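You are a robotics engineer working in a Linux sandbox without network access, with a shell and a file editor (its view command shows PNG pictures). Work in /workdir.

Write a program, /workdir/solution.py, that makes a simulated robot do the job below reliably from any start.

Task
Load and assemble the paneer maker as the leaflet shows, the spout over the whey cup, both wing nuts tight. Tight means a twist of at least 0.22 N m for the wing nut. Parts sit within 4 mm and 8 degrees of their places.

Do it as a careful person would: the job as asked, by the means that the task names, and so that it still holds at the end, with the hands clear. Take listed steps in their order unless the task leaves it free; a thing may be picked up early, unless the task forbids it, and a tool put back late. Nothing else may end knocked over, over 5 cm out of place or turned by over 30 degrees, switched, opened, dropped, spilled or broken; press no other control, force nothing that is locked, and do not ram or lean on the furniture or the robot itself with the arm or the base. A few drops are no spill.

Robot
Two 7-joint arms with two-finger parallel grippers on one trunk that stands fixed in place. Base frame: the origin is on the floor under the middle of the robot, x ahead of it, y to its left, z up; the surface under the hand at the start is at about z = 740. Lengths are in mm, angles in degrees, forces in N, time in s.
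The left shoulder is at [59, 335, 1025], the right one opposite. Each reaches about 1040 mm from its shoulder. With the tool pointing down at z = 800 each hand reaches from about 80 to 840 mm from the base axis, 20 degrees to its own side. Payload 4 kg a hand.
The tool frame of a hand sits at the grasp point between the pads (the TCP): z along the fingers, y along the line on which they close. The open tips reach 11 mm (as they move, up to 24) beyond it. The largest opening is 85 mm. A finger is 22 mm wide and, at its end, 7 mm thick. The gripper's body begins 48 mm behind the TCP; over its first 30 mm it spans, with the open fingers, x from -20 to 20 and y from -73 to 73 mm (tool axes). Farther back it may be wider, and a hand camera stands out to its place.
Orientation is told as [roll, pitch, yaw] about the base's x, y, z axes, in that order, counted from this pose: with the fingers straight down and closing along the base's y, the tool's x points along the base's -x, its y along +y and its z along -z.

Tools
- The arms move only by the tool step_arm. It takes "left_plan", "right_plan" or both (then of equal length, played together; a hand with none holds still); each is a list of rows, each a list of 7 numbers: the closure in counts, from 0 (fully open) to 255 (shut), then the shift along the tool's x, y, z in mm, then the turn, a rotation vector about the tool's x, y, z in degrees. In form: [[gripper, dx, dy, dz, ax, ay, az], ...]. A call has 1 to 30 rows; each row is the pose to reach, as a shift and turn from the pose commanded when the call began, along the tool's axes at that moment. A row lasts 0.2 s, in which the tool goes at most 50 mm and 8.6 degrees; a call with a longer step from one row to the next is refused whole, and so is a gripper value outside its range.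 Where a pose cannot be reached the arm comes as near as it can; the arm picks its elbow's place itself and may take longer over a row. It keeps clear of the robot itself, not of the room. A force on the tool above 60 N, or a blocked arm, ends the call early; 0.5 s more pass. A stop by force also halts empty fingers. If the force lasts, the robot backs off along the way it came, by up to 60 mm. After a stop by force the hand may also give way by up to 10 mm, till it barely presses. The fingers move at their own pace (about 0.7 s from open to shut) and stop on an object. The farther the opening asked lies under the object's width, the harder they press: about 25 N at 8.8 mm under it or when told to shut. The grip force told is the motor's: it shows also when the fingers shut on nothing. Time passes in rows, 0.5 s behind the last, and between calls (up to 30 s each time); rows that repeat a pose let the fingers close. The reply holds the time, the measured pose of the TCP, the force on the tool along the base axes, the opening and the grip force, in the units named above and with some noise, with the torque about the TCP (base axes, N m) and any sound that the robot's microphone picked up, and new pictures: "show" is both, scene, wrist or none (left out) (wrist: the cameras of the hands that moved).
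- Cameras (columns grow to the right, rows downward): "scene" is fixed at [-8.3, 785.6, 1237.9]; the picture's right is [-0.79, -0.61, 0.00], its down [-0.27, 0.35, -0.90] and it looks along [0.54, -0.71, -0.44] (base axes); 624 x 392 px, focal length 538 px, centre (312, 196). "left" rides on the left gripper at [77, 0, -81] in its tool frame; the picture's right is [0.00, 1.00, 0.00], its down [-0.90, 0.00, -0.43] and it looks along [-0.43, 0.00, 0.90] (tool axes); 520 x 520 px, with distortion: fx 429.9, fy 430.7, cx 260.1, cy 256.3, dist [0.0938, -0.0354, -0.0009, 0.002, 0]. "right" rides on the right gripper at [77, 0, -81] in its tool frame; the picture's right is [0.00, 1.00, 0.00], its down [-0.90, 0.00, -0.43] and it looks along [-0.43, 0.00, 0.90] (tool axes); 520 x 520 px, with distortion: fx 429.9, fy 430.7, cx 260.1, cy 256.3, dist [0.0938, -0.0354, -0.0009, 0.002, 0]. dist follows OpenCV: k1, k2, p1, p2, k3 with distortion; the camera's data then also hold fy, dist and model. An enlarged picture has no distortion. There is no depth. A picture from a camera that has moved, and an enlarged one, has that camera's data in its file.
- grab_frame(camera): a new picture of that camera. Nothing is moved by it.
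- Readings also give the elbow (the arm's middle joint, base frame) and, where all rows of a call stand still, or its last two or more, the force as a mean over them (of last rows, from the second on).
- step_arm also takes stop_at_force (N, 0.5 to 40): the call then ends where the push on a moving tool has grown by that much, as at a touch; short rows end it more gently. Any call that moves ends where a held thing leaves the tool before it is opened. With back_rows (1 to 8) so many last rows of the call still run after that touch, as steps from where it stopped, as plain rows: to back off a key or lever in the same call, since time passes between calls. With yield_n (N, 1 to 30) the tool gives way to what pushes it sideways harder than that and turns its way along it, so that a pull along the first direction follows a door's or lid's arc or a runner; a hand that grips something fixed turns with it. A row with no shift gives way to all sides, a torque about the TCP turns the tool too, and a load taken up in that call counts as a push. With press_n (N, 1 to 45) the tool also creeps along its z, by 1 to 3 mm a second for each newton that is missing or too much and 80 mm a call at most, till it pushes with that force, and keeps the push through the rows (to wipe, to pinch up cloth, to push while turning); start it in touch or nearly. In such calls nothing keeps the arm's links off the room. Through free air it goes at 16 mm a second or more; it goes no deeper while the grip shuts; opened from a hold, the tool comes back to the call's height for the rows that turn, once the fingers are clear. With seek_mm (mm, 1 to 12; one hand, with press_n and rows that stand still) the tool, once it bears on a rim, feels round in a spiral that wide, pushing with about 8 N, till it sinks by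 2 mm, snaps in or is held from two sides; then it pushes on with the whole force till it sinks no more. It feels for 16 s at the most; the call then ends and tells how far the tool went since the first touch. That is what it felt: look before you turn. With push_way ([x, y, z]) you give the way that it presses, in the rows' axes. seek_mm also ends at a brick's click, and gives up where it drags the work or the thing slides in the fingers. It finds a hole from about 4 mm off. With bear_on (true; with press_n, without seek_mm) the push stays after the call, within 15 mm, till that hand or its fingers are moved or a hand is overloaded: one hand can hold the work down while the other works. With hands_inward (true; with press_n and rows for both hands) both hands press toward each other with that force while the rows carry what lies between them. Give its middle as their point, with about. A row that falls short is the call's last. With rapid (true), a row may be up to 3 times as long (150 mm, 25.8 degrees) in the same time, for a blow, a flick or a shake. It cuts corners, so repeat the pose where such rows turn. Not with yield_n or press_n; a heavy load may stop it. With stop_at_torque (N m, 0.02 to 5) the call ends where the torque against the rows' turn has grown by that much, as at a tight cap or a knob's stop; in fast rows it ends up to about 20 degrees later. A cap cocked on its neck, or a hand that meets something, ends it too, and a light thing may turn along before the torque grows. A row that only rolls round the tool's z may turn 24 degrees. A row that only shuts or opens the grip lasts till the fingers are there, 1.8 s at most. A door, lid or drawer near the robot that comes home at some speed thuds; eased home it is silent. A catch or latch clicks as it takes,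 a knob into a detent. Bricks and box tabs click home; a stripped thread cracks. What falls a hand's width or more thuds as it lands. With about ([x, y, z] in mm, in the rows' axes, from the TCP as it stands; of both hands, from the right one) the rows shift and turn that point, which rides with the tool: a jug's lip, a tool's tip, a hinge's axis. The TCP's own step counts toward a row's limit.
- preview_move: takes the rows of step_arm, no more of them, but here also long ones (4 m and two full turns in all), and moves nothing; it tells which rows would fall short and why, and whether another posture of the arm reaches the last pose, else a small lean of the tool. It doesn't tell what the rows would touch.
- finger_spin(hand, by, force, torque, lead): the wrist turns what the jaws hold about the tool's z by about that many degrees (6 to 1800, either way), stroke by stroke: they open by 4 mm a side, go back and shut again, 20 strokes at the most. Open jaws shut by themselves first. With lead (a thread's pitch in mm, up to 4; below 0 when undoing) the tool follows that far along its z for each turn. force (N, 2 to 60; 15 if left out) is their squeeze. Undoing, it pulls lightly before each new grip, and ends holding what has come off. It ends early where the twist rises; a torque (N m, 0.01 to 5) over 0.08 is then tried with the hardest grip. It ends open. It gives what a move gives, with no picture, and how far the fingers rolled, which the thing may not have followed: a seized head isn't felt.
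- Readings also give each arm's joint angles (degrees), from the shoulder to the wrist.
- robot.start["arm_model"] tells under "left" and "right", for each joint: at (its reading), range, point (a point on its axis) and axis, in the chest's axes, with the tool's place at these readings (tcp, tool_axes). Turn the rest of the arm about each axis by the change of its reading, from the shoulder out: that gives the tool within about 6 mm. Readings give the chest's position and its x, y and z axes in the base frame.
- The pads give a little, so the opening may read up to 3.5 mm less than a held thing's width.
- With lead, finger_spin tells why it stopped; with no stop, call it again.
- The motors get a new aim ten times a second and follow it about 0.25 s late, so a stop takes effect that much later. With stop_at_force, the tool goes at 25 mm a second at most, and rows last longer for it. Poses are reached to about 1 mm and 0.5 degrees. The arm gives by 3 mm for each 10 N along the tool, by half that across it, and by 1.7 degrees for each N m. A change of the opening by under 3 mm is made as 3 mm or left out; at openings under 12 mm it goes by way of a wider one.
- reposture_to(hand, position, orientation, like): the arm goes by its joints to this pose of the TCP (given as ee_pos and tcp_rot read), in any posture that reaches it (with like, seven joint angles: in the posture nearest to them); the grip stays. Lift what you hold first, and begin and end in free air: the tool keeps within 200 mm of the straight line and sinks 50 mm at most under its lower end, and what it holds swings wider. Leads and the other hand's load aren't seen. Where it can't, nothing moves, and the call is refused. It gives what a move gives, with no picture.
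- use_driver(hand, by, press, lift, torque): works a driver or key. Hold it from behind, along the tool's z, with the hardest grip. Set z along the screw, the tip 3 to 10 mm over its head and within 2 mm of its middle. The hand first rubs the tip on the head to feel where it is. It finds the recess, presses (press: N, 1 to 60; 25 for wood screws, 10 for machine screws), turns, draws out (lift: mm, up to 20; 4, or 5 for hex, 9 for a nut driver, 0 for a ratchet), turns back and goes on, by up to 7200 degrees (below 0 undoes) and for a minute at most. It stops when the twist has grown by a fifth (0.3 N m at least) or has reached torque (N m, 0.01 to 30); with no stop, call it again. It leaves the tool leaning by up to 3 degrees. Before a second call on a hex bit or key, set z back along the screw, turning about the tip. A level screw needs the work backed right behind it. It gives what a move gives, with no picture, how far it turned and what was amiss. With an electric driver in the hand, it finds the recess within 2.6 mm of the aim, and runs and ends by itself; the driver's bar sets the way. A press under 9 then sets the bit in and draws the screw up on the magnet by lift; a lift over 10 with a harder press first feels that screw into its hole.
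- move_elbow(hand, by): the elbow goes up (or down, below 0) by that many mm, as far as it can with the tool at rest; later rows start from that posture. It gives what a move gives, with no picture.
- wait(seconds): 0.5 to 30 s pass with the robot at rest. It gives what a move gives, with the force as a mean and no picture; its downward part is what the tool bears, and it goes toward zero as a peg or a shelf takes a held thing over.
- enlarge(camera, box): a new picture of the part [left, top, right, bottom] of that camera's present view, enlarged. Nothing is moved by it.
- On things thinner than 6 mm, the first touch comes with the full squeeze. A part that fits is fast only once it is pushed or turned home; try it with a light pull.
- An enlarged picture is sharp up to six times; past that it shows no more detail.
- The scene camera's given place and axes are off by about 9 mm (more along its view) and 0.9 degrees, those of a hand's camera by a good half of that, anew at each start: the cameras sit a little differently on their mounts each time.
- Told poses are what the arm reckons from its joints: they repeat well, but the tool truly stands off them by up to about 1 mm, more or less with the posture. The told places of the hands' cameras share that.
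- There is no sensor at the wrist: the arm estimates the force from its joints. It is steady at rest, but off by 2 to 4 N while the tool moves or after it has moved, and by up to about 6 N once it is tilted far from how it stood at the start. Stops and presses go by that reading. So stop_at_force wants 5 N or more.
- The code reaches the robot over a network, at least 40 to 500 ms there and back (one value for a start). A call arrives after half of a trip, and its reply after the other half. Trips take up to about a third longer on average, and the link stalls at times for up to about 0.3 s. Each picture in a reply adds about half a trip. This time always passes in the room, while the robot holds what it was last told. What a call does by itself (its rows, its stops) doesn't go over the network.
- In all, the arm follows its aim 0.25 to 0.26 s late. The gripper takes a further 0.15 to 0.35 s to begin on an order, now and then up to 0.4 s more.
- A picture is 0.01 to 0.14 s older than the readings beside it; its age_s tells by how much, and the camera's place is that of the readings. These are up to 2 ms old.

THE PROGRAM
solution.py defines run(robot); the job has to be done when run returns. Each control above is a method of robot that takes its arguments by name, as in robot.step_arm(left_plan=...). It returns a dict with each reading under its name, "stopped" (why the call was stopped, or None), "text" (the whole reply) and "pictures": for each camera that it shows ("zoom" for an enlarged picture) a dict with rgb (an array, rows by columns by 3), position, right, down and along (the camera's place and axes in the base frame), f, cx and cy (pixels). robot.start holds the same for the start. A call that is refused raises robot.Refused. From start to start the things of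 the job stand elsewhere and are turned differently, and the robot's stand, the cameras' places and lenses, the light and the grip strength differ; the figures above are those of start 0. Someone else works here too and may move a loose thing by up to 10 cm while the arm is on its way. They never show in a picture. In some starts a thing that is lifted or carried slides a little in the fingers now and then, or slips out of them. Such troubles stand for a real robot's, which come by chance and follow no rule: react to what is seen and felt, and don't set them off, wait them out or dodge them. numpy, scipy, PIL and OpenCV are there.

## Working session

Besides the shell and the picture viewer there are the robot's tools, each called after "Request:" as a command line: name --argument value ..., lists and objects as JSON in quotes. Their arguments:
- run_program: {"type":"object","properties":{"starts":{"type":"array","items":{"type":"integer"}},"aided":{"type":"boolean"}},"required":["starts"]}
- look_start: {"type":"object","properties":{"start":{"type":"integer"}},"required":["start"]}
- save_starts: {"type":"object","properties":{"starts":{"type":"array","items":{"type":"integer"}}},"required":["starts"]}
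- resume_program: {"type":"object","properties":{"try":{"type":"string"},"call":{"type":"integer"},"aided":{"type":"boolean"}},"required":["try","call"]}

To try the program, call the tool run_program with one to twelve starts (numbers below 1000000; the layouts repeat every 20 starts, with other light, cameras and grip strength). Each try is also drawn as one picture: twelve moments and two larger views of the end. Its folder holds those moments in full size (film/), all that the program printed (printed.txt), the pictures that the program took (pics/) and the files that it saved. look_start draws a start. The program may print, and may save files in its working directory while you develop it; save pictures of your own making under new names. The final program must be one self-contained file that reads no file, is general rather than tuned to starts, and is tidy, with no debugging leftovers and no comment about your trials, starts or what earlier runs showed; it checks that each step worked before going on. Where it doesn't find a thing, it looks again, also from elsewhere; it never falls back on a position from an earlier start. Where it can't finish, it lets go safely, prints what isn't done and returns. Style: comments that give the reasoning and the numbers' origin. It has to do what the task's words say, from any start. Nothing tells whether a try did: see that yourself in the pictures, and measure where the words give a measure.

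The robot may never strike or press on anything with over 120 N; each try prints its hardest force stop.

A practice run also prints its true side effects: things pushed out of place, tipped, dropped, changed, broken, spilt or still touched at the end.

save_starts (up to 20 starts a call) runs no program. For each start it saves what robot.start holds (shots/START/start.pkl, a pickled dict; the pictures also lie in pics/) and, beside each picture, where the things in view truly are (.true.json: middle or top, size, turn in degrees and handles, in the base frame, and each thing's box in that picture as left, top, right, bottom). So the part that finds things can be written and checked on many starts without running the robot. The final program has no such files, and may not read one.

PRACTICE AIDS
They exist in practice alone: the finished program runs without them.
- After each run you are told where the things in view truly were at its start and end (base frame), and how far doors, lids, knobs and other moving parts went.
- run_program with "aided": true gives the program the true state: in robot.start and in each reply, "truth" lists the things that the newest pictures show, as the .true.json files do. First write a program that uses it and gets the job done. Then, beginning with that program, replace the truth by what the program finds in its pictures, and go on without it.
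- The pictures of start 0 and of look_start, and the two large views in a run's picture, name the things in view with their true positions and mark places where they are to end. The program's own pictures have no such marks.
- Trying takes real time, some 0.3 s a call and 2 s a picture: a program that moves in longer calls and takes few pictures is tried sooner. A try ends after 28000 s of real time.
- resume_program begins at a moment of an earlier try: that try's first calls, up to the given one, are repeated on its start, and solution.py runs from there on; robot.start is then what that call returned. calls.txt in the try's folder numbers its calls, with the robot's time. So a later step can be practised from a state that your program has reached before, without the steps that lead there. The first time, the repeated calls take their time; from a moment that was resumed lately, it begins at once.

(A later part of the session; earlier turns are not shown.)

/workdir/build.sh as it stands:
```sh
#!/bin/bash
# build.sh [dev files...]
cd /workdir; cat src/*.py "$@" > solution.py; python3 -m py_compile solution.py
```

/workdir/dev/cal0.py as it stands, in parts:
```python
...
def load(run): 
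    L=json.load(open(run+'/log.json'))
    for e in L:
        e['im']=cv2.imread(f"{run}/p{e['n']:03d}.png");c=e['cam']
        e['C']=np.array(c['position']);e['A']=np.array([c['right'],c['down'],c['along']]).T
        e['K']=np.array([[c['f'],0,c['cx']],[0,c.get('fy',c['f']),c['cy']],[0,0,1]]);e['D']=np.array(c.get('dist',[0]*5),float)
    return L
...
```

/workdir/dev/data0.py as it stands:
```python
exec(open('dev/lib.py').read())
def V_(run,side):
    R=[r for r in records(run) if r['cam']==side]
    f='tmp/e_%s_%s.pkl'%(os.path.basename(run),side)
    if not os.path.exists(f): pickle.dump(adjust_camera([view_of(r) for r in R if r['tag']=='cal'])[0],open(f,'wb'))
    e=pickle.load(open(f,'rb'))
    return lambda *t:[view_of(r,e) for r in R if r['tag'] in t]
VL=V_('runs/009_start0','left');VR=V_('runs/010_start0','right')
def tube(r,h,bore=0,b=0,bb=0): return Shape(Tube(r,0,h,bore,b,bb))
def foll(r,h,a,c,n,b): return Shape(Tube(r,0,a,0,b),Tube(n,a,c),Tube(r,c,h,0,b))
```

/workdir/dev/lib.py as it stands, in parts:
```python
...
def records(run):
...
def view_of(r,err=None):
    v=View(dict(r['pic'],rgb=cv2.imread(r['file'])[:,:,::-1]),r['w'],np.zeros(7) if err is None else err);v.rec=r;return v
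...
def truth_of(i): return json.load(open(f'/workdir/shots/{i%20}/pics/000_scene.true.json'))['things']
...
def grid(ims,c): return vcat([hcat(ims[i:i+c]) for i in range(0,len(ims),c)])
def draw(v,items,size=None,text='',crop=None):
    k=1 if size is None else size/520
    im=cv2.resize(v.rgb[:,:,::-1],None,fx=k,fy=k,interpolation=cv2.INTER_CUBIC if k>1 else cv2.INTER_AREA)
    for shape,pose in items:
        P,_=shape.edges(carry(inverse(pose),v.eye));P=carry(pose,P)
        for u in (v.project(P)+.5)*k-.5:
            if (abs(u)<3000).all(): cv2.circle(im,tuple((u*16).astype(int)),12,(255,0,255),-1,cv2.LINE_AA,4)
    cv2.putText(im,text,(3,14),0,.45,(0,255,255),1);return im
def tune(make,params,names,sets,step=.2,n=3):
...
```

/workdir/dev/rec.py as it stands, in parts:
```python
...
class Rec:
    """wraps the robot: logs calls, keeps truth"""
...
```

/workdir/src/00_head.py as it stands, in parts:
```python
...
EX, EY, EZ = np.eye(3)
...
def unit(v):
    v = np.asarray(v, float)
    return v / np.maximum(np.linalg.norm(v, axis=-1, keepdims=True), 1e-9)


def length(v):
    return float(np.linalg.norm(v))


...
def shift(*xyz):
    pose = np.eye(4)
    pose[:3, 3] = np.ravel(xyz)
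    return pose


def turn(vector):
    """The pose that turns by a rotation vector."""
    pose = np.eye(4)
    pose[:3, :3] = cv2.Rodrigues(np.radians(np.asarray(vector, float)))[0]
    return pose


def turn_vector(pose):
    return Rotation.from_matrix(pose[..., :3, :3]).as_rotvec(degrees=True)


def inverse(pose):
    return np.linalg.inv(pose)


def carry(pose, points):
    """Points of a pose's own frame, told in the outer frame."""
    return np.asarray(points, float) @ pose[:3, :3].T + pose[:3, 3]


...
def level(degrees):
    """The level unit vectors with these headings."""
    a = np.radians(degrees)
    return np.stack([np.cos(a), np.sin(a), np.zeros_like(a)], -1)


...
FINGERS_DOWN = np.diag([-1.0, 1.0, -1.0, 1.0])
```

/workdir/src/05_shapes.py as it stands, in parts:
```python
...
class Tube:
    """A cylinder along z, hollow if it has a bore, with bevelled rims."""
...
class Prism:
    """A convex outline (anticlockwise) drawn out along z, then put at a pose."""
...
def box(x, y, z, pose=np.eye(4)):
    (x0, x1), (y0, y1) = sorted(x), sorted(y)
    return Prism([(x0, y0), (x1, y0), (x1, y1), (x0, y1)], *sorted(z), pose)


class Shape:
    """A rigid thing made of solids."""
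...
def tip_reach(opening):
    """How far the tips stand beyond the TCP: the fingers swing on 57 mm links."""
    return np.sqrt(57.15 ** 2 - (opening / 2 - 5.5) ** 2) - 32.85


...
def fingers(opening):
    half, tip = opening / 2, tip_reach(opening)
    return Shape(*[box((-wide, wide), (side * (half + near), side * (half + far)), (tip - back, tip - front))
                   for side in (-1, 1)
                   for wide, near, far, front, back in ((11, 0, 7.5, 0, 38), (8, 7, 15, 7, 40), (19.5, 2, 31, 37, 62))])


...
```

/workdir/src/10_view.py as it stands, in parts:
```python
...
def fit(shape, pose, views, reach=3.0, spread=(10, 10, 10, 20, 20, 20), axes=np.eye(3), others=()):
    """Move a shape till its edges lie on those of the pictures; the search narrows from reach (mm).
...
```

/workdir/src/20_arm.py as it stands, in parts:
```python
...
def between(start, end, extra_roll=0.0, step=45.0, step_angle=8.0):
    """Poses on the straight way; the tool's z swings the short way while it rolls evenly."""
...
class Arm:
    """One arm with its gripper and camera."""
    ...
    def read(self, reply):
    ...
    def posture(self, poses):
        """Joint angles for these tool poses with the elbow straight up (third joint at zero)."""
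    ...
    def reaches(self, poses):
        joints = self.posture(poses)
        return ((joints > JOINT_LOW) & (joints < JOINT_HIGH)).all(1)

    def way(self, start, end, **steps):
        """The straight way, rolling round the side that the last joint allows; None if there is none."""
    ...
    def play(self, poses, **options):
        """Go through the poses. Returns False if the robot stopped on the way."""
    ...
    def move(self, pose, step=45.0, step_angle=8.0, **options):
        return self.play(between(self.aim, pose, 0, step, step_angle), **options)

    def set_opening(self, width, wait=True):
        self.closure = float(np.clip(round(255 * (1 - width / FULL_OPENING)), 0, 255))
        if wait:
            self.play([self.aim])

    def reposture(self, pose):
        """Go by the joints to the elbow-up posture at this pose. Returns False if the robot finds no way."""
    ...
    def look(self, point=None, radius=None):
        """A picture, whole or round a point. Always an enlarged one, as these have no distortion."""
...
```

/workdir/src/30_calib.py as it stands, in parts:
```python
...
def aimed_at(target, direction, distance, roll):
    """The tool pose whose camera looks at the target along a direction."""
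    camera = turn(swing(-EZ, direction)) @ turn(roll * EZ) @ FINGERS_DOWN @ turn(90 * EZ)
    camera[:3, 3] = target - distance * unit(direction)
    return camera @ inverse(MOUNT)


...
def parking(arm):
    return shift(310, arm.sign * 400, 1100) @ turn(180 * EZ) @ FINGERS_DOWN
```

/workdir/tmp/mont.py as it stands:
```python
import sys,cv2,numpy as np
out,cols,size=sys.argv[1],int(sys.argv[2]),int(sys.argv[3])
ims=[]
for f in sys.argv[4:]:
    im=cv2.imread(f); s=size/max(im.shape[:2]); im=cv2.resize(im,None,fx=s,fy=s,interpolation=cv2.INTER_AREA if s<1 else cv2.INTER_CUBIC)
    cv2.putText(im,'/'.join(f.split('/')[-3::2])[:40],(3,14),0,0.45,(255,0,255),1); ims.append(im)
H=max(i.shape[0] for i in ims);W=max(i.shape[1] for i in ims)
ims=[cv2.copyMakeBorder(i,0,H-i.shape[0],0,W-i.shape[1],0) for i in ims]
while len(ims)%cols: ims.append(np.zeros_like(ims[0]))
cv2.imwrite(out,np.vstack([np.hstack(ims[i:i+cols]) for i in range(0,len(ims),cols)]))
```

View /workdir/tmp/a.png

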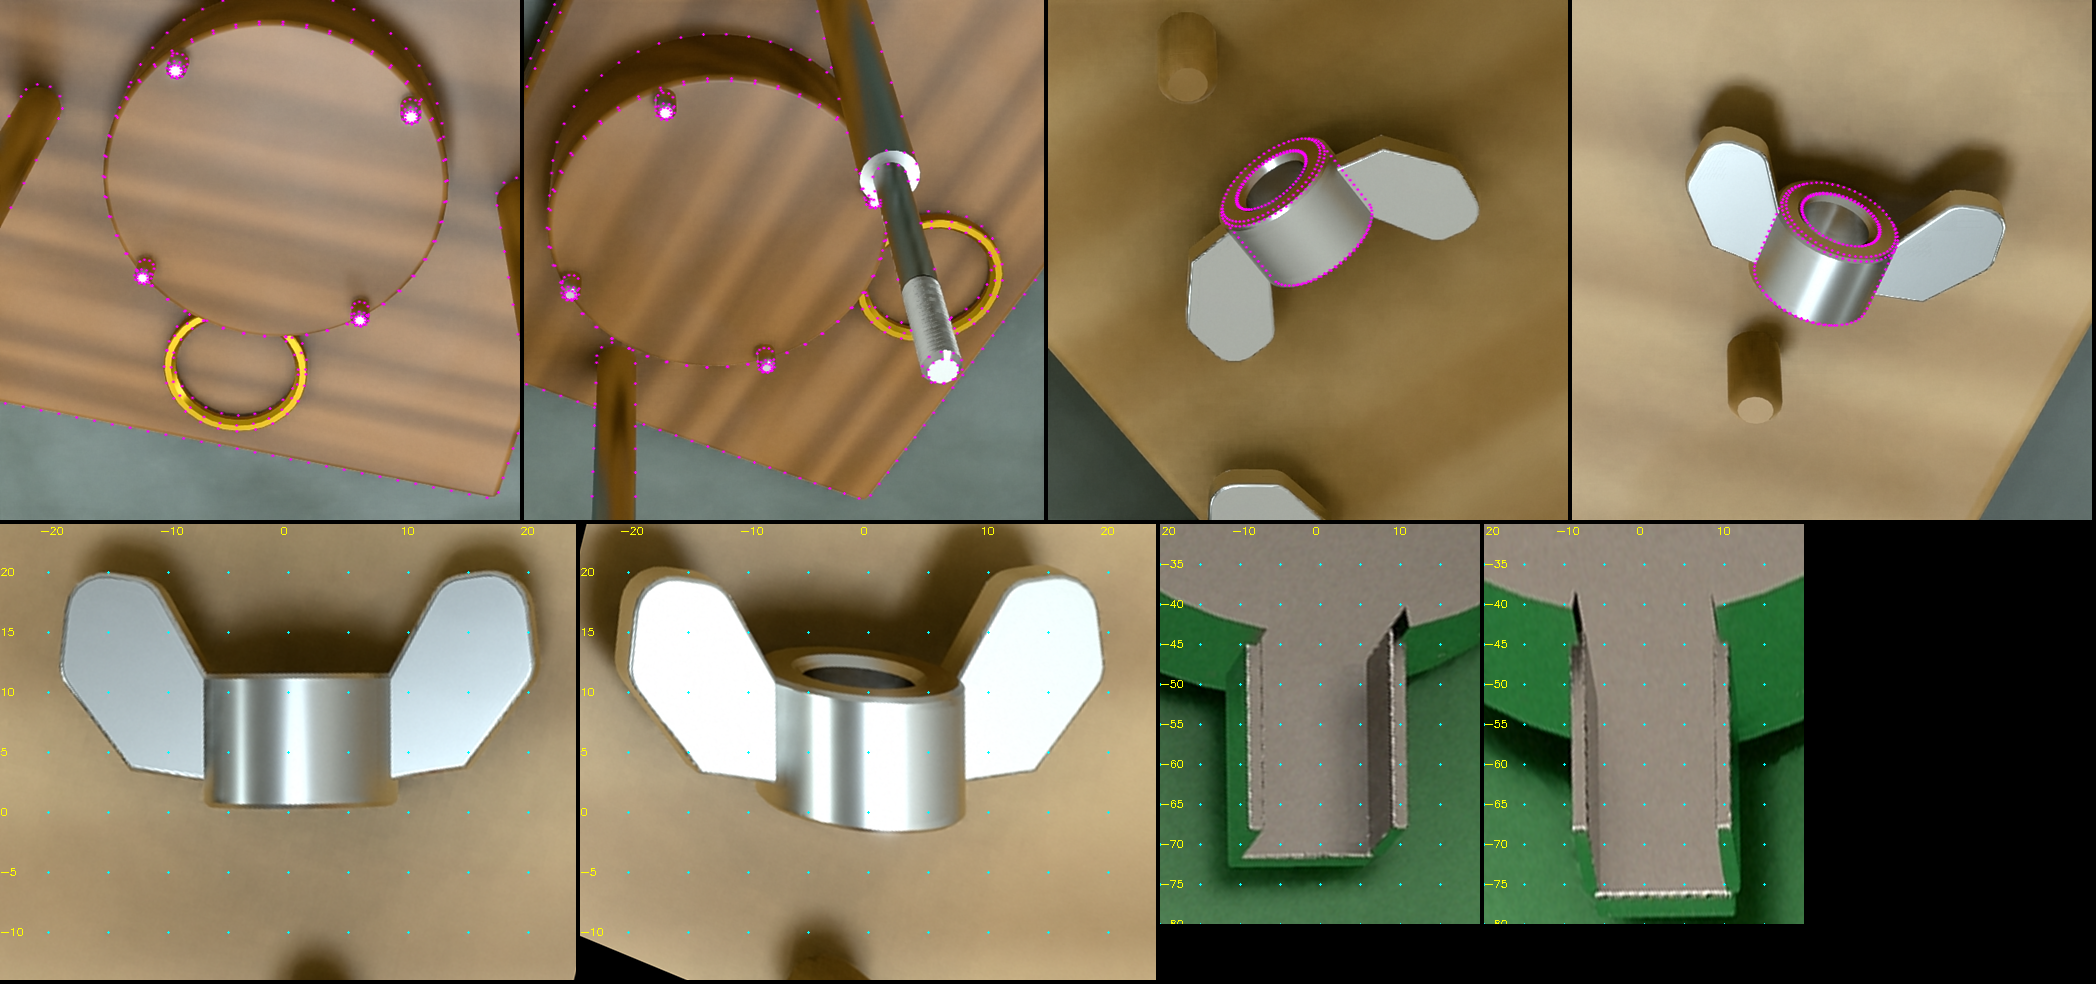

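```bash
cd /workdir && cat > src/07_parts.py <<'E'


# ---------------------------------------------------------------- the paneer maker
# Sizes as measured on the parts. Each has its origin in the middle of its underside, z up.

SLAB_TOP, PEDESTAL_TOP, SHOULDER_TOP, POST_TOP = 20.0, 50.0, 138.0, 212.0
PEDESTAL_AT, RING_AT = np.array([0.0, 26.0]), np.array([0.0, -57.5])
POSTS_AT = np.array([[80.0, 26.0], [-80.0, 26.0]])
DISH_FLOOR, PITCH = 3.5, 1.25

BASE = Shape(box((-105, 105), (-95, 95), (0, SLAB_TOP)),
             Tube(53.8, SLAB_TOP, PEDESTAL_TOP, bevel=0.6, at=PEDESTAL_AT),
             Tube(25.5, SLAB_TOP, SLAB_TOP + 6, bore=22.6, at=RING_AT),
             *[Tube(2.6, PEDESTAL_TOP, PEDESTAL_TOP + 8.5, bevel=0.9, at=PEDESTAL_AT + 49.8 * level(a)[:2])
               for a in (45, 135, 225, 315)],
             *[Tube(7, SLAB_TOP, SHOULDER_TOP, at=at) for at in POSTS_AT],
             *[Tube(4, SHOULDER_TOP, POST_TOP, bevel=1, at=at) for at in POSTS_AT])
POST_TIP = Shape(Tube(4, -27, 0, bevel=1))
WING = np.array([(7.3, 3), (14, 3.8), (19.8, 11.5), (19.3, 17.6), (17.2, 19.7), (12.6, 19.4), (7.3, 11)])
SHAPES = dict(
    cup=Shape(Tube(20.5, 0, 24.5, bore=18.9), Tube(18.9, 0, 2)),
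    dish=Shape(Tube(46, 0, 15.5, bore=43.4), Tube(43.4, 0, DISH_FLOOR), box((-8, 8), (-68, -45), (0, DISH_FLOOR)),
               box((-9.8, -8), (-68, -45), (0, 11)), box((8, 9.8), (-68, -45), (0, 11))),
    disc=Shape(Tube(27, 0, 8)),
    cake=Shape(Tube(25.8, 0, 15.5)),
    hoop=Shape(Tube(31, 0, 62, bore=27.9, bore_bevel=0.9)),
    follower=Shape(Tube(27, 0, 8, bevel=0.6), Tube(13, 8, 26), Tube(25, 26, 36, bevel=0.6)),
    bar=Shape(box((-100, 100), (-16, 16), (0, 14)), *[Tube(4.7, 0, 14, at=(x, 0)) for x in (-80, 80)]),
    seat=Shape(Tube(13, 0, 8, bore=4.6, bore_bevel=0.8)),
    spring=Shape(Tube(9, 0, 30, bore=5.9)),
    washer=Shape(Tube(11.5, 0, 5, bore=4.6, bore_bevel=0.5)),
    nut=Shape(Tube(7.7, 0, 11.5, bore=4.2, bore_bevel=0.8),
              *[Prism(WING, -2.2, 2.2, turn(a * EZ) @ turn(90 * EX)) for a in (0, 180)]))
E
cat > tmp/a.py <<'E'
exec(open('dev/data0.py').read())
V=VR('nut');T,s=fit(SHAPES['nut'],pickle.load(open('tmp/T_nut.pkl','rb')),V,2);print(s,T)
def nut(t,r): return Shape(Tube(r, 0, 11.5, bore=4.2, bore_bevel=0.8),*[Prism(WING, -t, t, turn(a * EZ) @ turn(90 * EX)) for a in (0, 180)])
print(tune(nut,dict(t=2.2,r=7.7),['t','r'],[(T,V)])[:2])
ims=[draw(v,[(SHAPES['nut'],T)],400) for v in V]
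ims+=[draw(v,[(fingers(v.opening),v.tool)],400,str(v.opening)) for v in VR('fingers')]
cv2.imwrite('tmp/a.png',grid(ims,5))
for i in range(20):
    b=[t for t in truth_of(i) if 'base' in t['name']]
    if not b: print(i,'?');continue
    b=b[0];B=shift(b['centre'])@turn(b['yaw']*EZ)
    P=carry(B,[[80,26,0],[-80,26,0],[0,26,0],[0,-57,0]])
    print(i,b['yaw'],[(int(length(p[:2]-[60,330])),int(length(p[:2]-[60,-330]))) for p in P])
E
time python3 tmp/a.py
```

```text
0.3197129631121051 [[   1.      0.02    0.01  368.01]
 [   0.02   -0.02   -1.   -248.98]
 [  -0.02    1.     -0.02  756.7 ]
 [   0.      0.      0.      1.  ]]
({'t': 1.8, 'r': 7.6}, np.float64(0.371))
0 169.0 [(447, 478), (588, 578), (516, 525), (483, 591)]
1 1.0 [(500, 604), (370, 498), (432, 548), (485, 489)]
2 2.0 [(637, 580), (523, 442), (577, 509), (638, 473)]
3 -75.0 [(727, 577), (601, 607), (662, 587), (615, 506)]
4 -1.0 [(704, 790), (555, 663), (629, 725), (663, 678)]
5 -82.0 [(653, 556), (545, 624), (596, 586), (538, 512)]
6 16.0 [(818, 742), (718, 582), (766, 662), (832, 663)]
7 89.0 [(586, 769), (642, 669), (610, 716), (688, 783)]
8 -11.0 [(554, 562), (414, 470), (482, 512), (527, 447)]
9 -177.0 [(592, 441), (702, 589), (644, 514), (587, 551)]
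10 -18.0 [(723, 681), (568, 574), (645, 625), (671, 566)]
11 156.0 [(518, 531), (674, 619), (596, 571), (584, 642)]
12 -87.0 [(780, 699), (699, 761), (736, 726), (666, 650)]
13 69.0 [(557, 619), (602, 488), (575, 552), (655, 603)]
14 149.0 [(525, 567), (685, 638), (605, 598), (607, 674)]
15 -15.0 [(698, 708), (543, 602), (620, 652), (645, 593)]
16 164.0 [(507, 575), (662, 673), (584, 621), (569, 688)]
17 98.0 [(479, 535), (603, 459), (539, 492), (595, 566)]
18 -1.0 [(774, 741), (636, 598), (704, 669), (749, 635)]
19 83.0 [(549, 587), (635, 487), (588, 533), (659, 600)]
real	0m2.036s
user	0m2.157s
sys	0m0.056s
```

View /workdir/tmp/a.png

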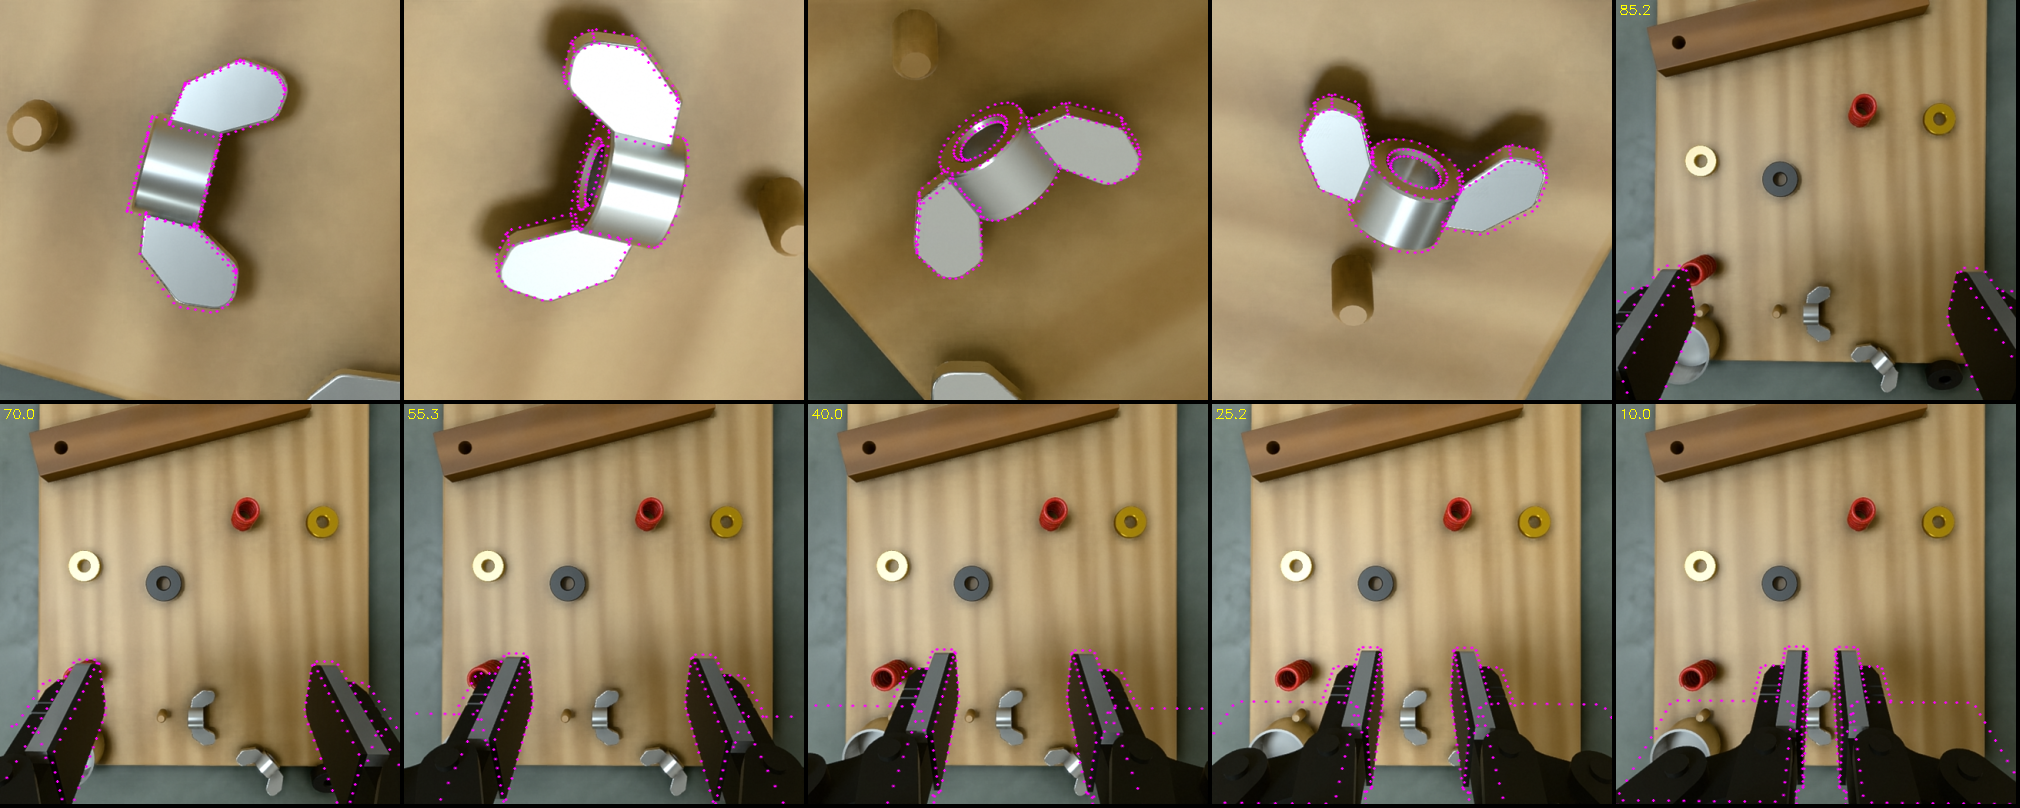

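```bash
cd /workdir && sed -i 's/Prism(WING, -2.2, 2.2/Prism(WING, -1.8, 1.8/' src/07_parts.py && python3 - <<'E'
import pickle,glob,numpy as np
np.set_printoptions(precision=3,suppress=True)
for f in glob.glob('/workdir/tmp/e_*'):print(f,repr(pickle.load(open(f,'rb'))))
for f in glob.glob('/workdir/tmp/cal_*start0.pkl'):c=pickle.load(open(f,'rb'));print(c['left'][0],c['right'][0])
E
cat > dev/x0.py <<'E'
def setup(robot):
    import sys
    sys.stdout=open('out.txt','w',buffering=1)
    robot=Rec(robot)
    L,R=Arm(robot,'left'),Arm(robot,'right')
    L.camera_error=np.array(EL);R.camera_error=np.array(ER)
    return robot,L,R
def down(x,yaw): return shift(x)@turn(yaw*EZ)@FINGERS_DOWN
def go(A,P):
    w=A.way(A.aim,P)
    if w is None: print('no way',A.posture(P));w=between(A.aim,P)
    return A.play(w)
def say(A,t): print(t,'n',A.robot.n,'pos',A.pose[:3,3],'F',A.force,'M',A.torque,'w',A.opening,'g',A.squeeze,A.stopped,A.reply.get('sound',''))
def measure(A,shape,T,yaw=180,h=230):
    X=carry(T,shape.middle);V=[]
    for d in(-22,22):
        go(A,aimed_at(X,-EZ+np.tan(np.radians(d))*EY,h,yaw));V.append(A.look(X,shape.radius*1.3))
    T,s=fit(shape,T,V,4);T,s=fit(shape,T,V,1);print('fit',s,T[:3,3],T[:3,2],T[:3,0]);return T
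E
python3 - <<'E'
import pickle
open('/workdir/dev/x0.py','a').write('EL=%s\nER=%s\n'%tuple(pickle.load(open('/workdir/tmp/'+f,'rb')).round(3).tolist() for f in('e_009_start0_left.pkl','e_010_start0_right.pkl')))
E
cat > dev/x1.py <<'E'
def run(robot):
    robot,L,R=setup(robot)
    for A in (L,R):
        P=A.aim.copy();P[2,3]=1120;A.move(P);A.reposture(parking(A))
    A=R
    for w in(85,60,40,20,0):
        go(A,down([430,-290,790],180));A.set_opening(w);A.move(down([430,-290,750+tip_reach(w)+3],180))
        A.move(down([430,-290,755],180),step=1,stop_at_force=6);say(A,'touch %s %.1f'%(w,tip_reach(w)))
        print(A.reply['text'])
    A.move(down([430,-290,900],180));A.set_opening(60)
    N=SHAPES['nut']
    T=measure(A,N,np.array([[1,0,0,368.],[0,0,-1,-249],[0,1,0,756.7],[0,0,0,1]]))
    # tool z = 40 deg from vertical toward -axis
    ax=T[:3,2];up=unit(EZ-T[:3,0]*T[2,0]-ax*ax[2])
    best=None
    for sg,t in((1,45),(-1,45)):
        z=-up*np.cos(np.radians(t))-ax*np.sin(np.radians(t));y=sg*T[:3,0];G=np.eye(4);G[:3,:3]=np.column_stack([np.cross(y,z),y,z])
        low=-np.sign(G[2,0])
        G[:3,3]=carry(T,[0,0,14.5]);G=G@shift(-low*6.5,0,-(tip_reach(40)-4.5))
        print(sg,low,A.posture(G),A.reaches(G))
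        if A.reaches(G)[0] and (best is None or low<0): best=G
    G=best
    A.set_opening(52);go(A,shift(0,0,80)@G);A.move(shift(0,0,10)@G);A.move(G,step=2,stop_at_force=8);say(A,'at');A.look(carry(T,N.middle),40)
    A.set_opening(0);say(A,'shut');A.move(shift(0,0,90)@G,step=15);say(A,'up')
    H=inverse(G)@T
    v=A.look(carry(A.pose@H,N.middle),35);T2,s=fit(N,v.tool@H,[v],3);print(s,H,inverse(v.tool)@T2)
    H=inverse(v.tool)@T2
    c=[shift(430,-290,749)@turn(a*EZ) for a in range(0,360,10)]
    U=min([u for u in c if A.reaches(u@inverse(H))[0]],key=lambda u:np.abs(A.posture(u@inverse(H))-A.posture(G)).max())
    P=U@inverse(H);print(A.posture(P))
    go(A,shift(0,0,90)@P);A.move(shift(0,0,4)@P);A.move(shift(0,0,-2)@P,step=1,stop_at_force=5);say(A,'put');print(P[:3,3])
    A.set_opening(55);A.move(shift(0,0,100)@P,step=20)
    T=measure(A,N,U)
E
./build.sh dev/rec.py dev/x0.py dev/x1.py
```

```text
/workdir/tmp/e_010_start0_right.pkl array([-1.002, -1.212,  5.003,  0.259, -0.363, -0.349,  0.   ])
/workdir/tmp/e_009_start0_left.pkl array([ 1.521, -1.381, -6.297,  0.129, -0.001, -0.319,  0.   ])
[ 1.623 -1.36  -6.613  0.134 -0.012 -0.301  0.   ] [-1.022 -1.123  5.223  0.251 -0.37  -0.321  0.   ]
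```

Request:
run_program --starts '[0]' --aided true

```text
start 0: the program ran to its end; ended at 98 s after 48 calls; force stops 0; side effects: none; picture: runs/011_start0/film.png
truly, at the start (base frame, mm): paneer maker base middle [468.0, 32.0, 846.0], turned 169.0 degrees; drip dish middle [606.0, 411.0, 759.0], turned -40.0 degrees; whey cup middle [344.0, -166.0, 762.0], turned 71.0 degrees; drain disc middle [378.0, 370.0, 754.0], turned 103.0 degrees; cake of curd middle [474.0, 343.0, 758.0], turned -72.0 degrees; drain disc middle [474.0, 450.0, 754.0], turned -84.0 degrees; cake of curd middle [369.0, 218.0, 758.0], turned 9.0 degrees; cheese hoop middle [561.0, 238.0, 781.0], turned 23.0 degrees; follower middle [451.0, 232.0, 768.0], turned 13.0 degrees; press bar middle [580.0, -236.0, 757.0], turned -76.0 degrees; spring seat middle [319.0, -354.0, 750.0], turned 89.0 degrees; press spring middle [399.0, -175.0, 765.0], turned 130.0 degrees; thick washer middle [477.0, -172.0, 752.0], turned 149.0 degrees; spring seat middle [464.0, -231.0, 754.0], turned -19.0 degrees; press spring middle [512.0, -289.0, 765.0], turned 164.0 degrees; thick washer middle [510.0, -348.0, 752.0], turned -173.0 degrees
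truly, at the end (base frame, mm): paneer maker base middle [468.0, 32.0, 846.0], turned 169.0 degrees; drip dish middle [606.0, 411.0, 759.0], turned -40.0 degrees; whey cup middle [344.0, -166.0, 762.0], turned 71.0 degrees; drain disc middle [378.0, 370.0, 754.0], turned 103.0 degrees; cake of curd middle [474.0, 343.0, 758.0], turned -72.0 degrees; drain disc middle [474.0, 450.0, 754.0], turned -84.0 degrees; cake of curd middle [369.0, 218.0, 758.0], turned 9.0 degrees; cheese hoop middle [561.0, 238.0, 781.0], turned 23.0 degrees; follower middle [451.0, 232.0, 768.0], turned 13.0 degrees; press bar middle [580.0, -236.0, 757.0], turned -76.0 degrees; spring seat middle [319.0, -354.0, 750.0], turned 89.0 degrees; press spring middle [399.0, -175.0, 765.0], turned 130.0 degrees; thick washer middle [477.0, -172.0, 752.0], turned 149.0 degrees; spring seat middle [464.0, -231.0, 754.0], turned -19.0 degrees; press spring middle [512.0, -289.0, 765.0], turned 164.0 degrees; thick washer middle [510.0, -348.0, 752.0], turned -173.0 degrees
```

```bash
cd /workdir && cat runs/011_start0/out.txt | grep -v '^left\|^chest\|^right_[ej]\|^right_tcp\|^right_g\|^right_[wf]'; ls runs/011_start0/pics; python3 tmp/mont.py tmp/a.png 6 330 $(ls runs/011_start0/pics/*zoom*.png)
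```

```text
touch 85 10.7 n 8 pos [ 430.1 -290.   760.8] F [-1.4  1.3  3.7] M [-0.14 -0.1   0.13] w 85.2 g 0.1 stopped in row 7 (right hand): the force on the tool changed by as much as was asked; the commanded pose now lies on the row's line, as far along as the tool got 
t: 25.1
right joints allow a turn about the tool's z of: [230.0, -250.0]
stopped in row 7 (right hand): the force on the tool changed by as much as was asked; the commanded pose now lies on the row's line, as far along as the tool got
touch 60 18.8 n 12 pos [ 429.7 -289.6  768.8] F [-1.1 -0.1  3. ] M [ 0.03 -0.09 -0.04] w 60.4 g 0.0 stopped in row 8 (right hand): the force on the tool changed by as much as was asked; the commanded pose now lies on the row's line, as far along as the tool got 
t: 31.8
right joints allow a turn about the tool's z of: [230.0, -250.0]
stopped in row 8 (right hand): the force on the tool changed by as much as was asked; the commanded pose now lies on the row's line, as far along as the tool got
touch 40 22.4 n 16 pos [ 430.2 -290.6  772.3] F [ 0.9 -0.4  1.8] M [0.   0.2  0.17] w 40.5 g 0.1 stopped in row 8 (right hand): the force on the tool changed by as much as was asked; the commanded pose now lies on the row's line, as far along as the tool got 
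t: 38.3
right joints allow a turn about the tool's z of: [230.0, -250.0]
stopped in row 8 (right hand): the force on the tool changed by as much as was asked; the commanded pose now lies on the row's line, as far along as the tool got
touch 20 24.1 n 20 pos [ 429.9 -290.2  773.9] F [-0.8 -0.6  1.8] M [-0.01 -0.07  0.1 ] w 20.4 g 0.1 stopped in row 8 (right hand): the force on the tool changed by as much as was asked; the commanded pose now lies on the row's line, as far along as the tool got 
t: 45.2
right joints allow a turn about the tool's z of: [230.0, -250.0]
stopped in row 8 (right hand): the force on the tool changed by as much as was asked; the commanded pose now lies on the row's line, as far along as the tool got
touch 0 24.0 n 24 pos [ 430.  -289.7  774. ] F [0.4 0.  3.3] M [0.04 0.25 0.15] w 0.0 g 15.0 stopped in row 8 (right hand): the force on the tool changed by as much as was asked; the commanded pose now lies on the row's line, as far along as the tool got 
t: 51.8
right joints allow a turn about the tool's z of: [230.0, -250.0]
stopped in row 8 (right hand): the force on the tool changed by as much as was asked; the commanded pose now lies on the row's line, as far along as the tool got
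no way [[-29.68  12.2    0.   154.49 -90.95  30.46 111.95]]
fit 0.37058798917432395 [ 366.19 -249.22  755.89] [ 0.01 -1.   -0.01] [0.96 0.01 0.29]
1 -1.0 [[ -34.11   50.45    0.    135.89  -77.21   45.99 -148.5 ]] [ True]
-1 1.0 [[-34.11  50.45   0.   135.89 -77.21  45.99  31.5 ]] [ True]
no way [[ -34.11   34.73    0.    136.11  -64.19   51.18 -168.05]]
at n 34 pos [ 362.8 -256.1  778.3] F [-0.5  0.9  3.1] M [-0.42 -0.1  -0.01] w 52.0 g 0.0 stopped in row 4 (right hand): the force on the tool changed by as much as was asked; the commanded pose now lies on the row's line, as far along as the tool got 
shut n 36 pos [ 362.9 -256.1  778.7] F [-0.5  2.5  1.7] M [-0.41 -0.01  0.02] w 39.6 g 25.1 None 
up n 37 pos [ 360.6 -272.1  862.7] F [-0.6  1.4  1.5] M [-0.28 -0.12  0.08] w 39.6 g 24.7 None 
0.19834371731056977 [[ 0.    0.71 -0.71  3.75]
 [ 1.   -0.   -0.    0.  ]
 [-0.   -0.71 -0.71 28.18]
 [ 0.    0.    0.    1.  ]] [[-0.13  0.81 -0.57 -1.15]
 [ 0.99  0.08 -0.12  1.37]
 [-0.05 -0.58 -0.81 31.64]
 [ 0.    0.    0.    1.  ]]
[[-20.01  47.89   0.   106.13 -36.34  54.48 -14.43]]
no way [[-20.01  37.13   0.   104.32 -32.19  64.88 -22.61]]
put n 42 pos [ 436.8 -308.3  777.7] F [-0.2  0.   4.2] M [-0.29 -0.19  0.22] w 39.6 g 24.8 stopped in row 4 (right hand): the force on the tool changed by as much as was asked; the commanded pose now lies on the row's line, as far along as the tool got 
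[ 436.43 -308.22  774.12]
no way [[-28.77  16.89   0.   142.95 -80.21  30.73  98.48]]
fit 0.0417371495736817 [ 428.55 -291.42  747.52] [ 0.09 -0.1   0.99] [-0.96 -0.26  0.06]
000_left.json
000_left.png
000_right.json
000_right.png
000_scene.json
000_scene.png
037_zoom.json
037_zoom.png
039_zoom.json
039_zoom.png
045_zoom.json
045_zoom.png
049_zoom.json
049_zoom.png
060_zoom.json
060_zoom.png
062_zoom.json
062_zoom.png
```

View /workdir/tmp/a.png

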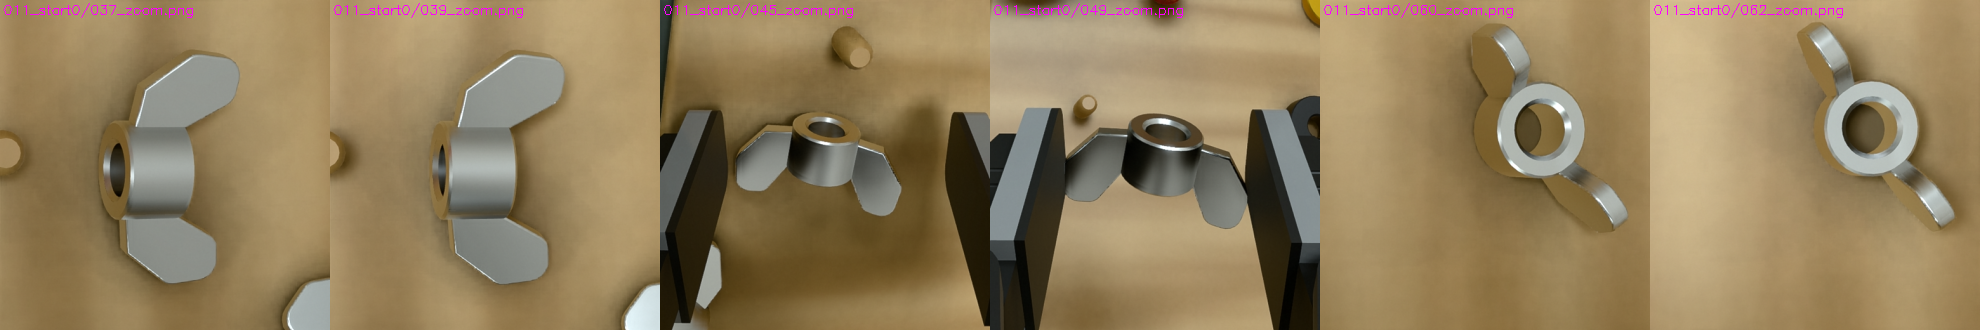

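```bash
cd /workdir && cat > tmp/a.py <<'E'
exec(open('dev/lib.py').read())
for run in('runs/011_start0','runs/010_start0','runs/009_start0'):
    R={r['n']:r for r in records(run)};pos=None;last=None
    for l in open(run+'/calls_full.txt'):
        n=int(l.split()[1]);m=re.search(r'ee_pos: (\[.*?\]) \| tcp_rot: (\[.*?\])',l)
        if m: pos,rot=eval(m[1]),eval(m[2])
        if n in R and pos!=last:
            last=pos;v=view_of(R[n]);d=v.tool[:3,3]-pos
            P=np.eye(4);P[:3,:3]=Rotation.from_euler('xyz',rot,degrees=True).as_matrix();P=P@FINGERS_DOWN
            print(R[n]['cam'][0],np.array(pos).round(),np.array(rot).round(),d,d@v.tool[:3,:3],turn_vector(v.tool@P.T))
E
python3 tmp/a.py | head -48
```

```text
r [ 333. -213.  871.] [  24.   23. -170.] [ 0.78  0.45 -0.67] [ 0.51 -0.67  0.74] [-0.09  0.1   0.02]
r [ 334. -229.  872.] [  16.   25. -173.] [ 0.85  0.46 -0.54] [ 0.58 -0.57  0.75] [-0.09 -0.01 -0.06]
r [ 363. -256.  778.] [ 14.   8. -77.] [ 0.94  0.08 -0.14] [-0.14  0.87  0.34] [-0.13 -0.11  0.02]
r [ 361. -272.  863.] [ 24.  43. -73.] [ 1.23  0.15 -0.65] [-0.6   0.98  0.79] [-0.12 -0.01  0.07]
r [ 396. -244.  874.] [  24.   24. -170.] [ 0.85  0.64 -0.15] [ 0.81 -0.66  0.28] [-0.2  -0.09  0.03]
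r [ 395. -270.  874.] [  10.   27. -176.] [ 0.81  0.09 -0.52] [ 0.49 -0.18  0.81] [-0.23 -0.09 -0.01]
r [ 520. -190. 1120.] [ 13. -21. -14.] [ 0.73  0.18 -0.31] [-0.51  0.22  0.6 ] [-0.1  -0.06 -0.06]
r [ 520.  -90. 1120.] [ 13. -21. -23.] [ 0.3   0.61 -0.47] [0.14 0.56 0.59] [-0.11  0.03  0.03]
r [ 576. -210. 1066.] [  20.   69. -104.] [ 0.47  0.24 -0.93] [-0.74  0.14  0.76] [-0.09 -0.06 -0.06]
r [ 686. -123. 1076.] [ 33.  22. -26.] [ 1.2  -0.27 -0.44] [-1.27  0.27  0.13] [-0.02 -0.04 -0.05]
r [ 540.   91. 1114.] [ -2. -20. -20.] [ 0.81  0.24 -0.17] [-0.58  0.52  0.37] [-0.08  0.04  0.  ]
r [ 502.  -12. 1096.] [ 44.   8. -67.] [ 0.68 -0.05 -0.3 ] [-0.36  0.26  0.6 ] [-0.16 -0.    0.03]
r [ 592.   43. 1064.] [  28.   45. -143.] [ 0.94  0.26 -0.5 ] [ 0.3  -0.16  1.05] [-0.07 -0.05  0.05]
r [ 626.  -99. 1157.] [-23.   5.  94.] [ 0.84  0.62 -0.52] [-0.6  -0.63  0.78] [-0.17 -0.01  0.06]
r [ 397. -269.  980.] [   1.   30. -164.] [ 0.53 -0.77 -0.26] [0.13 0.88 0.4 ] [-0.1  -0.05 -0.1 ]
r [ 340. -303.  953.] [  3. -14.  15.] [0.82 0.14 0.02] [-0.81 -0.09  0.18] [-0.22 -0.1   0.01]
r [ 432. -174.  968.] [  14.   -1. -117.] [ 0.76 -0.42 -0.14] [-0.02  0.81  0.35] [ 0.01 -0.07 -0.08]
r [ 441. -361.  962.] [ -9.  -8. 104.] [ 0.95  0.45 -0.06] [-0.2  -1.    0.24] [-0.23 -0.1  -0.05]
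r [ 365. -167. 1055.] [  0. -30.  60.] [ 0.89  0.1  -0.44] [-0.25 -0.72  0.64] [-0.18 -0.06 -0.03]
r [ 498. -175. 1072.] [ -4. -24. 105.] [ 0.99  0.19 -0.74] [ 0.37 -0.95  0.72] [-0.15 -0.03 -0.07]
r [ 443.  -94. 1124.] [-5. -4. 89.] [ 1.21  0.28 -0.56] [-0.26 -1.15  0.69] [-0.14 -0.01  0.  ]
r [ 328.  -44. 1102.] [  3. -14.  15.] [ 0.84 -0.1  -0.57] [-0.62 -0.36  0.72] [-0.13 -0.04 -0.08]
r [ 415. -260.  904.] [   0.   26. -180.] [ 0.48  0.13 -0.26] [ 0.32 -0.13  0.44] [-0.08 -0.01 -0.  ]
r [ 415. -260.  904.] [  0.  26. 180.] [ 0.47  0.13 -0.26] [ 0.31 -0.13  0.44] [-0.08 -0.    0.01]
r [ 415. -260.  904.] [  0.  26. 180.] [ 0.47  0.14 -0.36] [ 0.27 -0.15  0.53] [-0.07 -0.    0.  ]
l [ 520.  190. 1120.] [-13. -21.  14.] [0.12 0.67 1.28] [-0.72  0.36 -1.21] [-0.15  0.   -0.06]
l [ 520.   89. 1120.] [-13. -21.  24.] [0.45 0.92 1.39] [-1.24  0.41 -1.13] [-0.21  0.   -0.05]
l [ 604.   27. 1067.] [ -5. -34.  40.] [0.19 0.58 1.19] [-1.1   0.25 -0.72] [-0.14 -0.01 -0.05]
l [ 616.  266. 1190.] [ 14.  54. 170.] [0.06 0.22 0.8 ] [ 0.65 -0.1  -0.5 ] [-0.06 -0.02 -0.04]
l [ 511.   -0. 1069.] [-67.  25. 108.] [0.19 0.78 0.84] [-0.26 -1.14 -0.01] [-0.17 -0.05 -0.02]
l [ 570.  -17. 1128.] [ 40.  62. -91.] [ 0.2  -0.03  0.46] [ 0.39  0.31 -0.06] [-0.09  0.01 -0.05]
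l [ 565.  360. 1084.] [-58.   2.  25.] [0.19 0.76 1.  ] [-0.45 -0.54 -1.06] [-0.08 -0.06 -0.08]
l [ 560.  205. 1169.] [ 28. -10. -56.] [0.14 0.9  1.05] [ 0.46  1.09 -0.73] [-0.11  0.03  0.03]
l [ 421.  330. 1030.] [   0.   30. -180.] [ 0.56 -0.11  1.49] [ 1.24  0.12 -1.  ] [-0.08 -0.1   0.03]
l [350. 255. 992.] [ -0. -14.  30.] [-0.08  0.33  1.58] [-0.48  0.31 -1.51] [-0.18 -0.07 -0.03]
l [ 471.  200. 1004.] [ -9.  -9. 104.] [0.05 0.44 0.43] [-0.48 -0.21 -0.34] [-0.23 -0.02 -0.07]
r [ 520. -190. 1120.] [ 13. -21. -14.] [ 0.84  0.34 -0.18] [-0.62  0.42  0.54] [-0.06 -0.    0.  ]
r [ 520.  -89. 1120.] [ 13. -22. -24.] [ 0.96 -0.2  -0.11] [-0.85  0.09  0.49] [-0.05 -0.03 -0.06]
r [ 586. -208. 1061.] [ 43.  59. -68.] [ 0.7 -0.2 -0.5] [-0.66  0.5   0.3 ] [-0.11 -0.02 -0.02]
r [ 519.   39. 1105.] [-17. -16.  18.] [ 0.69  0.75 -0.2 ] [-0.8   0.61  0.28] [-0.13 -0.02 -0.02]
r [ 659. -146. 1139.] [ 33.  22. -26.] [ 1.   -0.39 -0.7 ] [-1.25 -0.05  0.26] [-0.15 -0.   -0.  ]
r [ 546.    0. 1127.] [  29.   44. -123.] [ 0.99  0.05 -0.88] [-0.2  0.2  1.3] [-0.11  0.01  0.02]
r [ 575. -152. 1099.] [-33.  -6.  94.] [ 0.86  0.73 -0.54] [-0.6  -0.43  1.01] [-0.2  -0.02  0.06]
```

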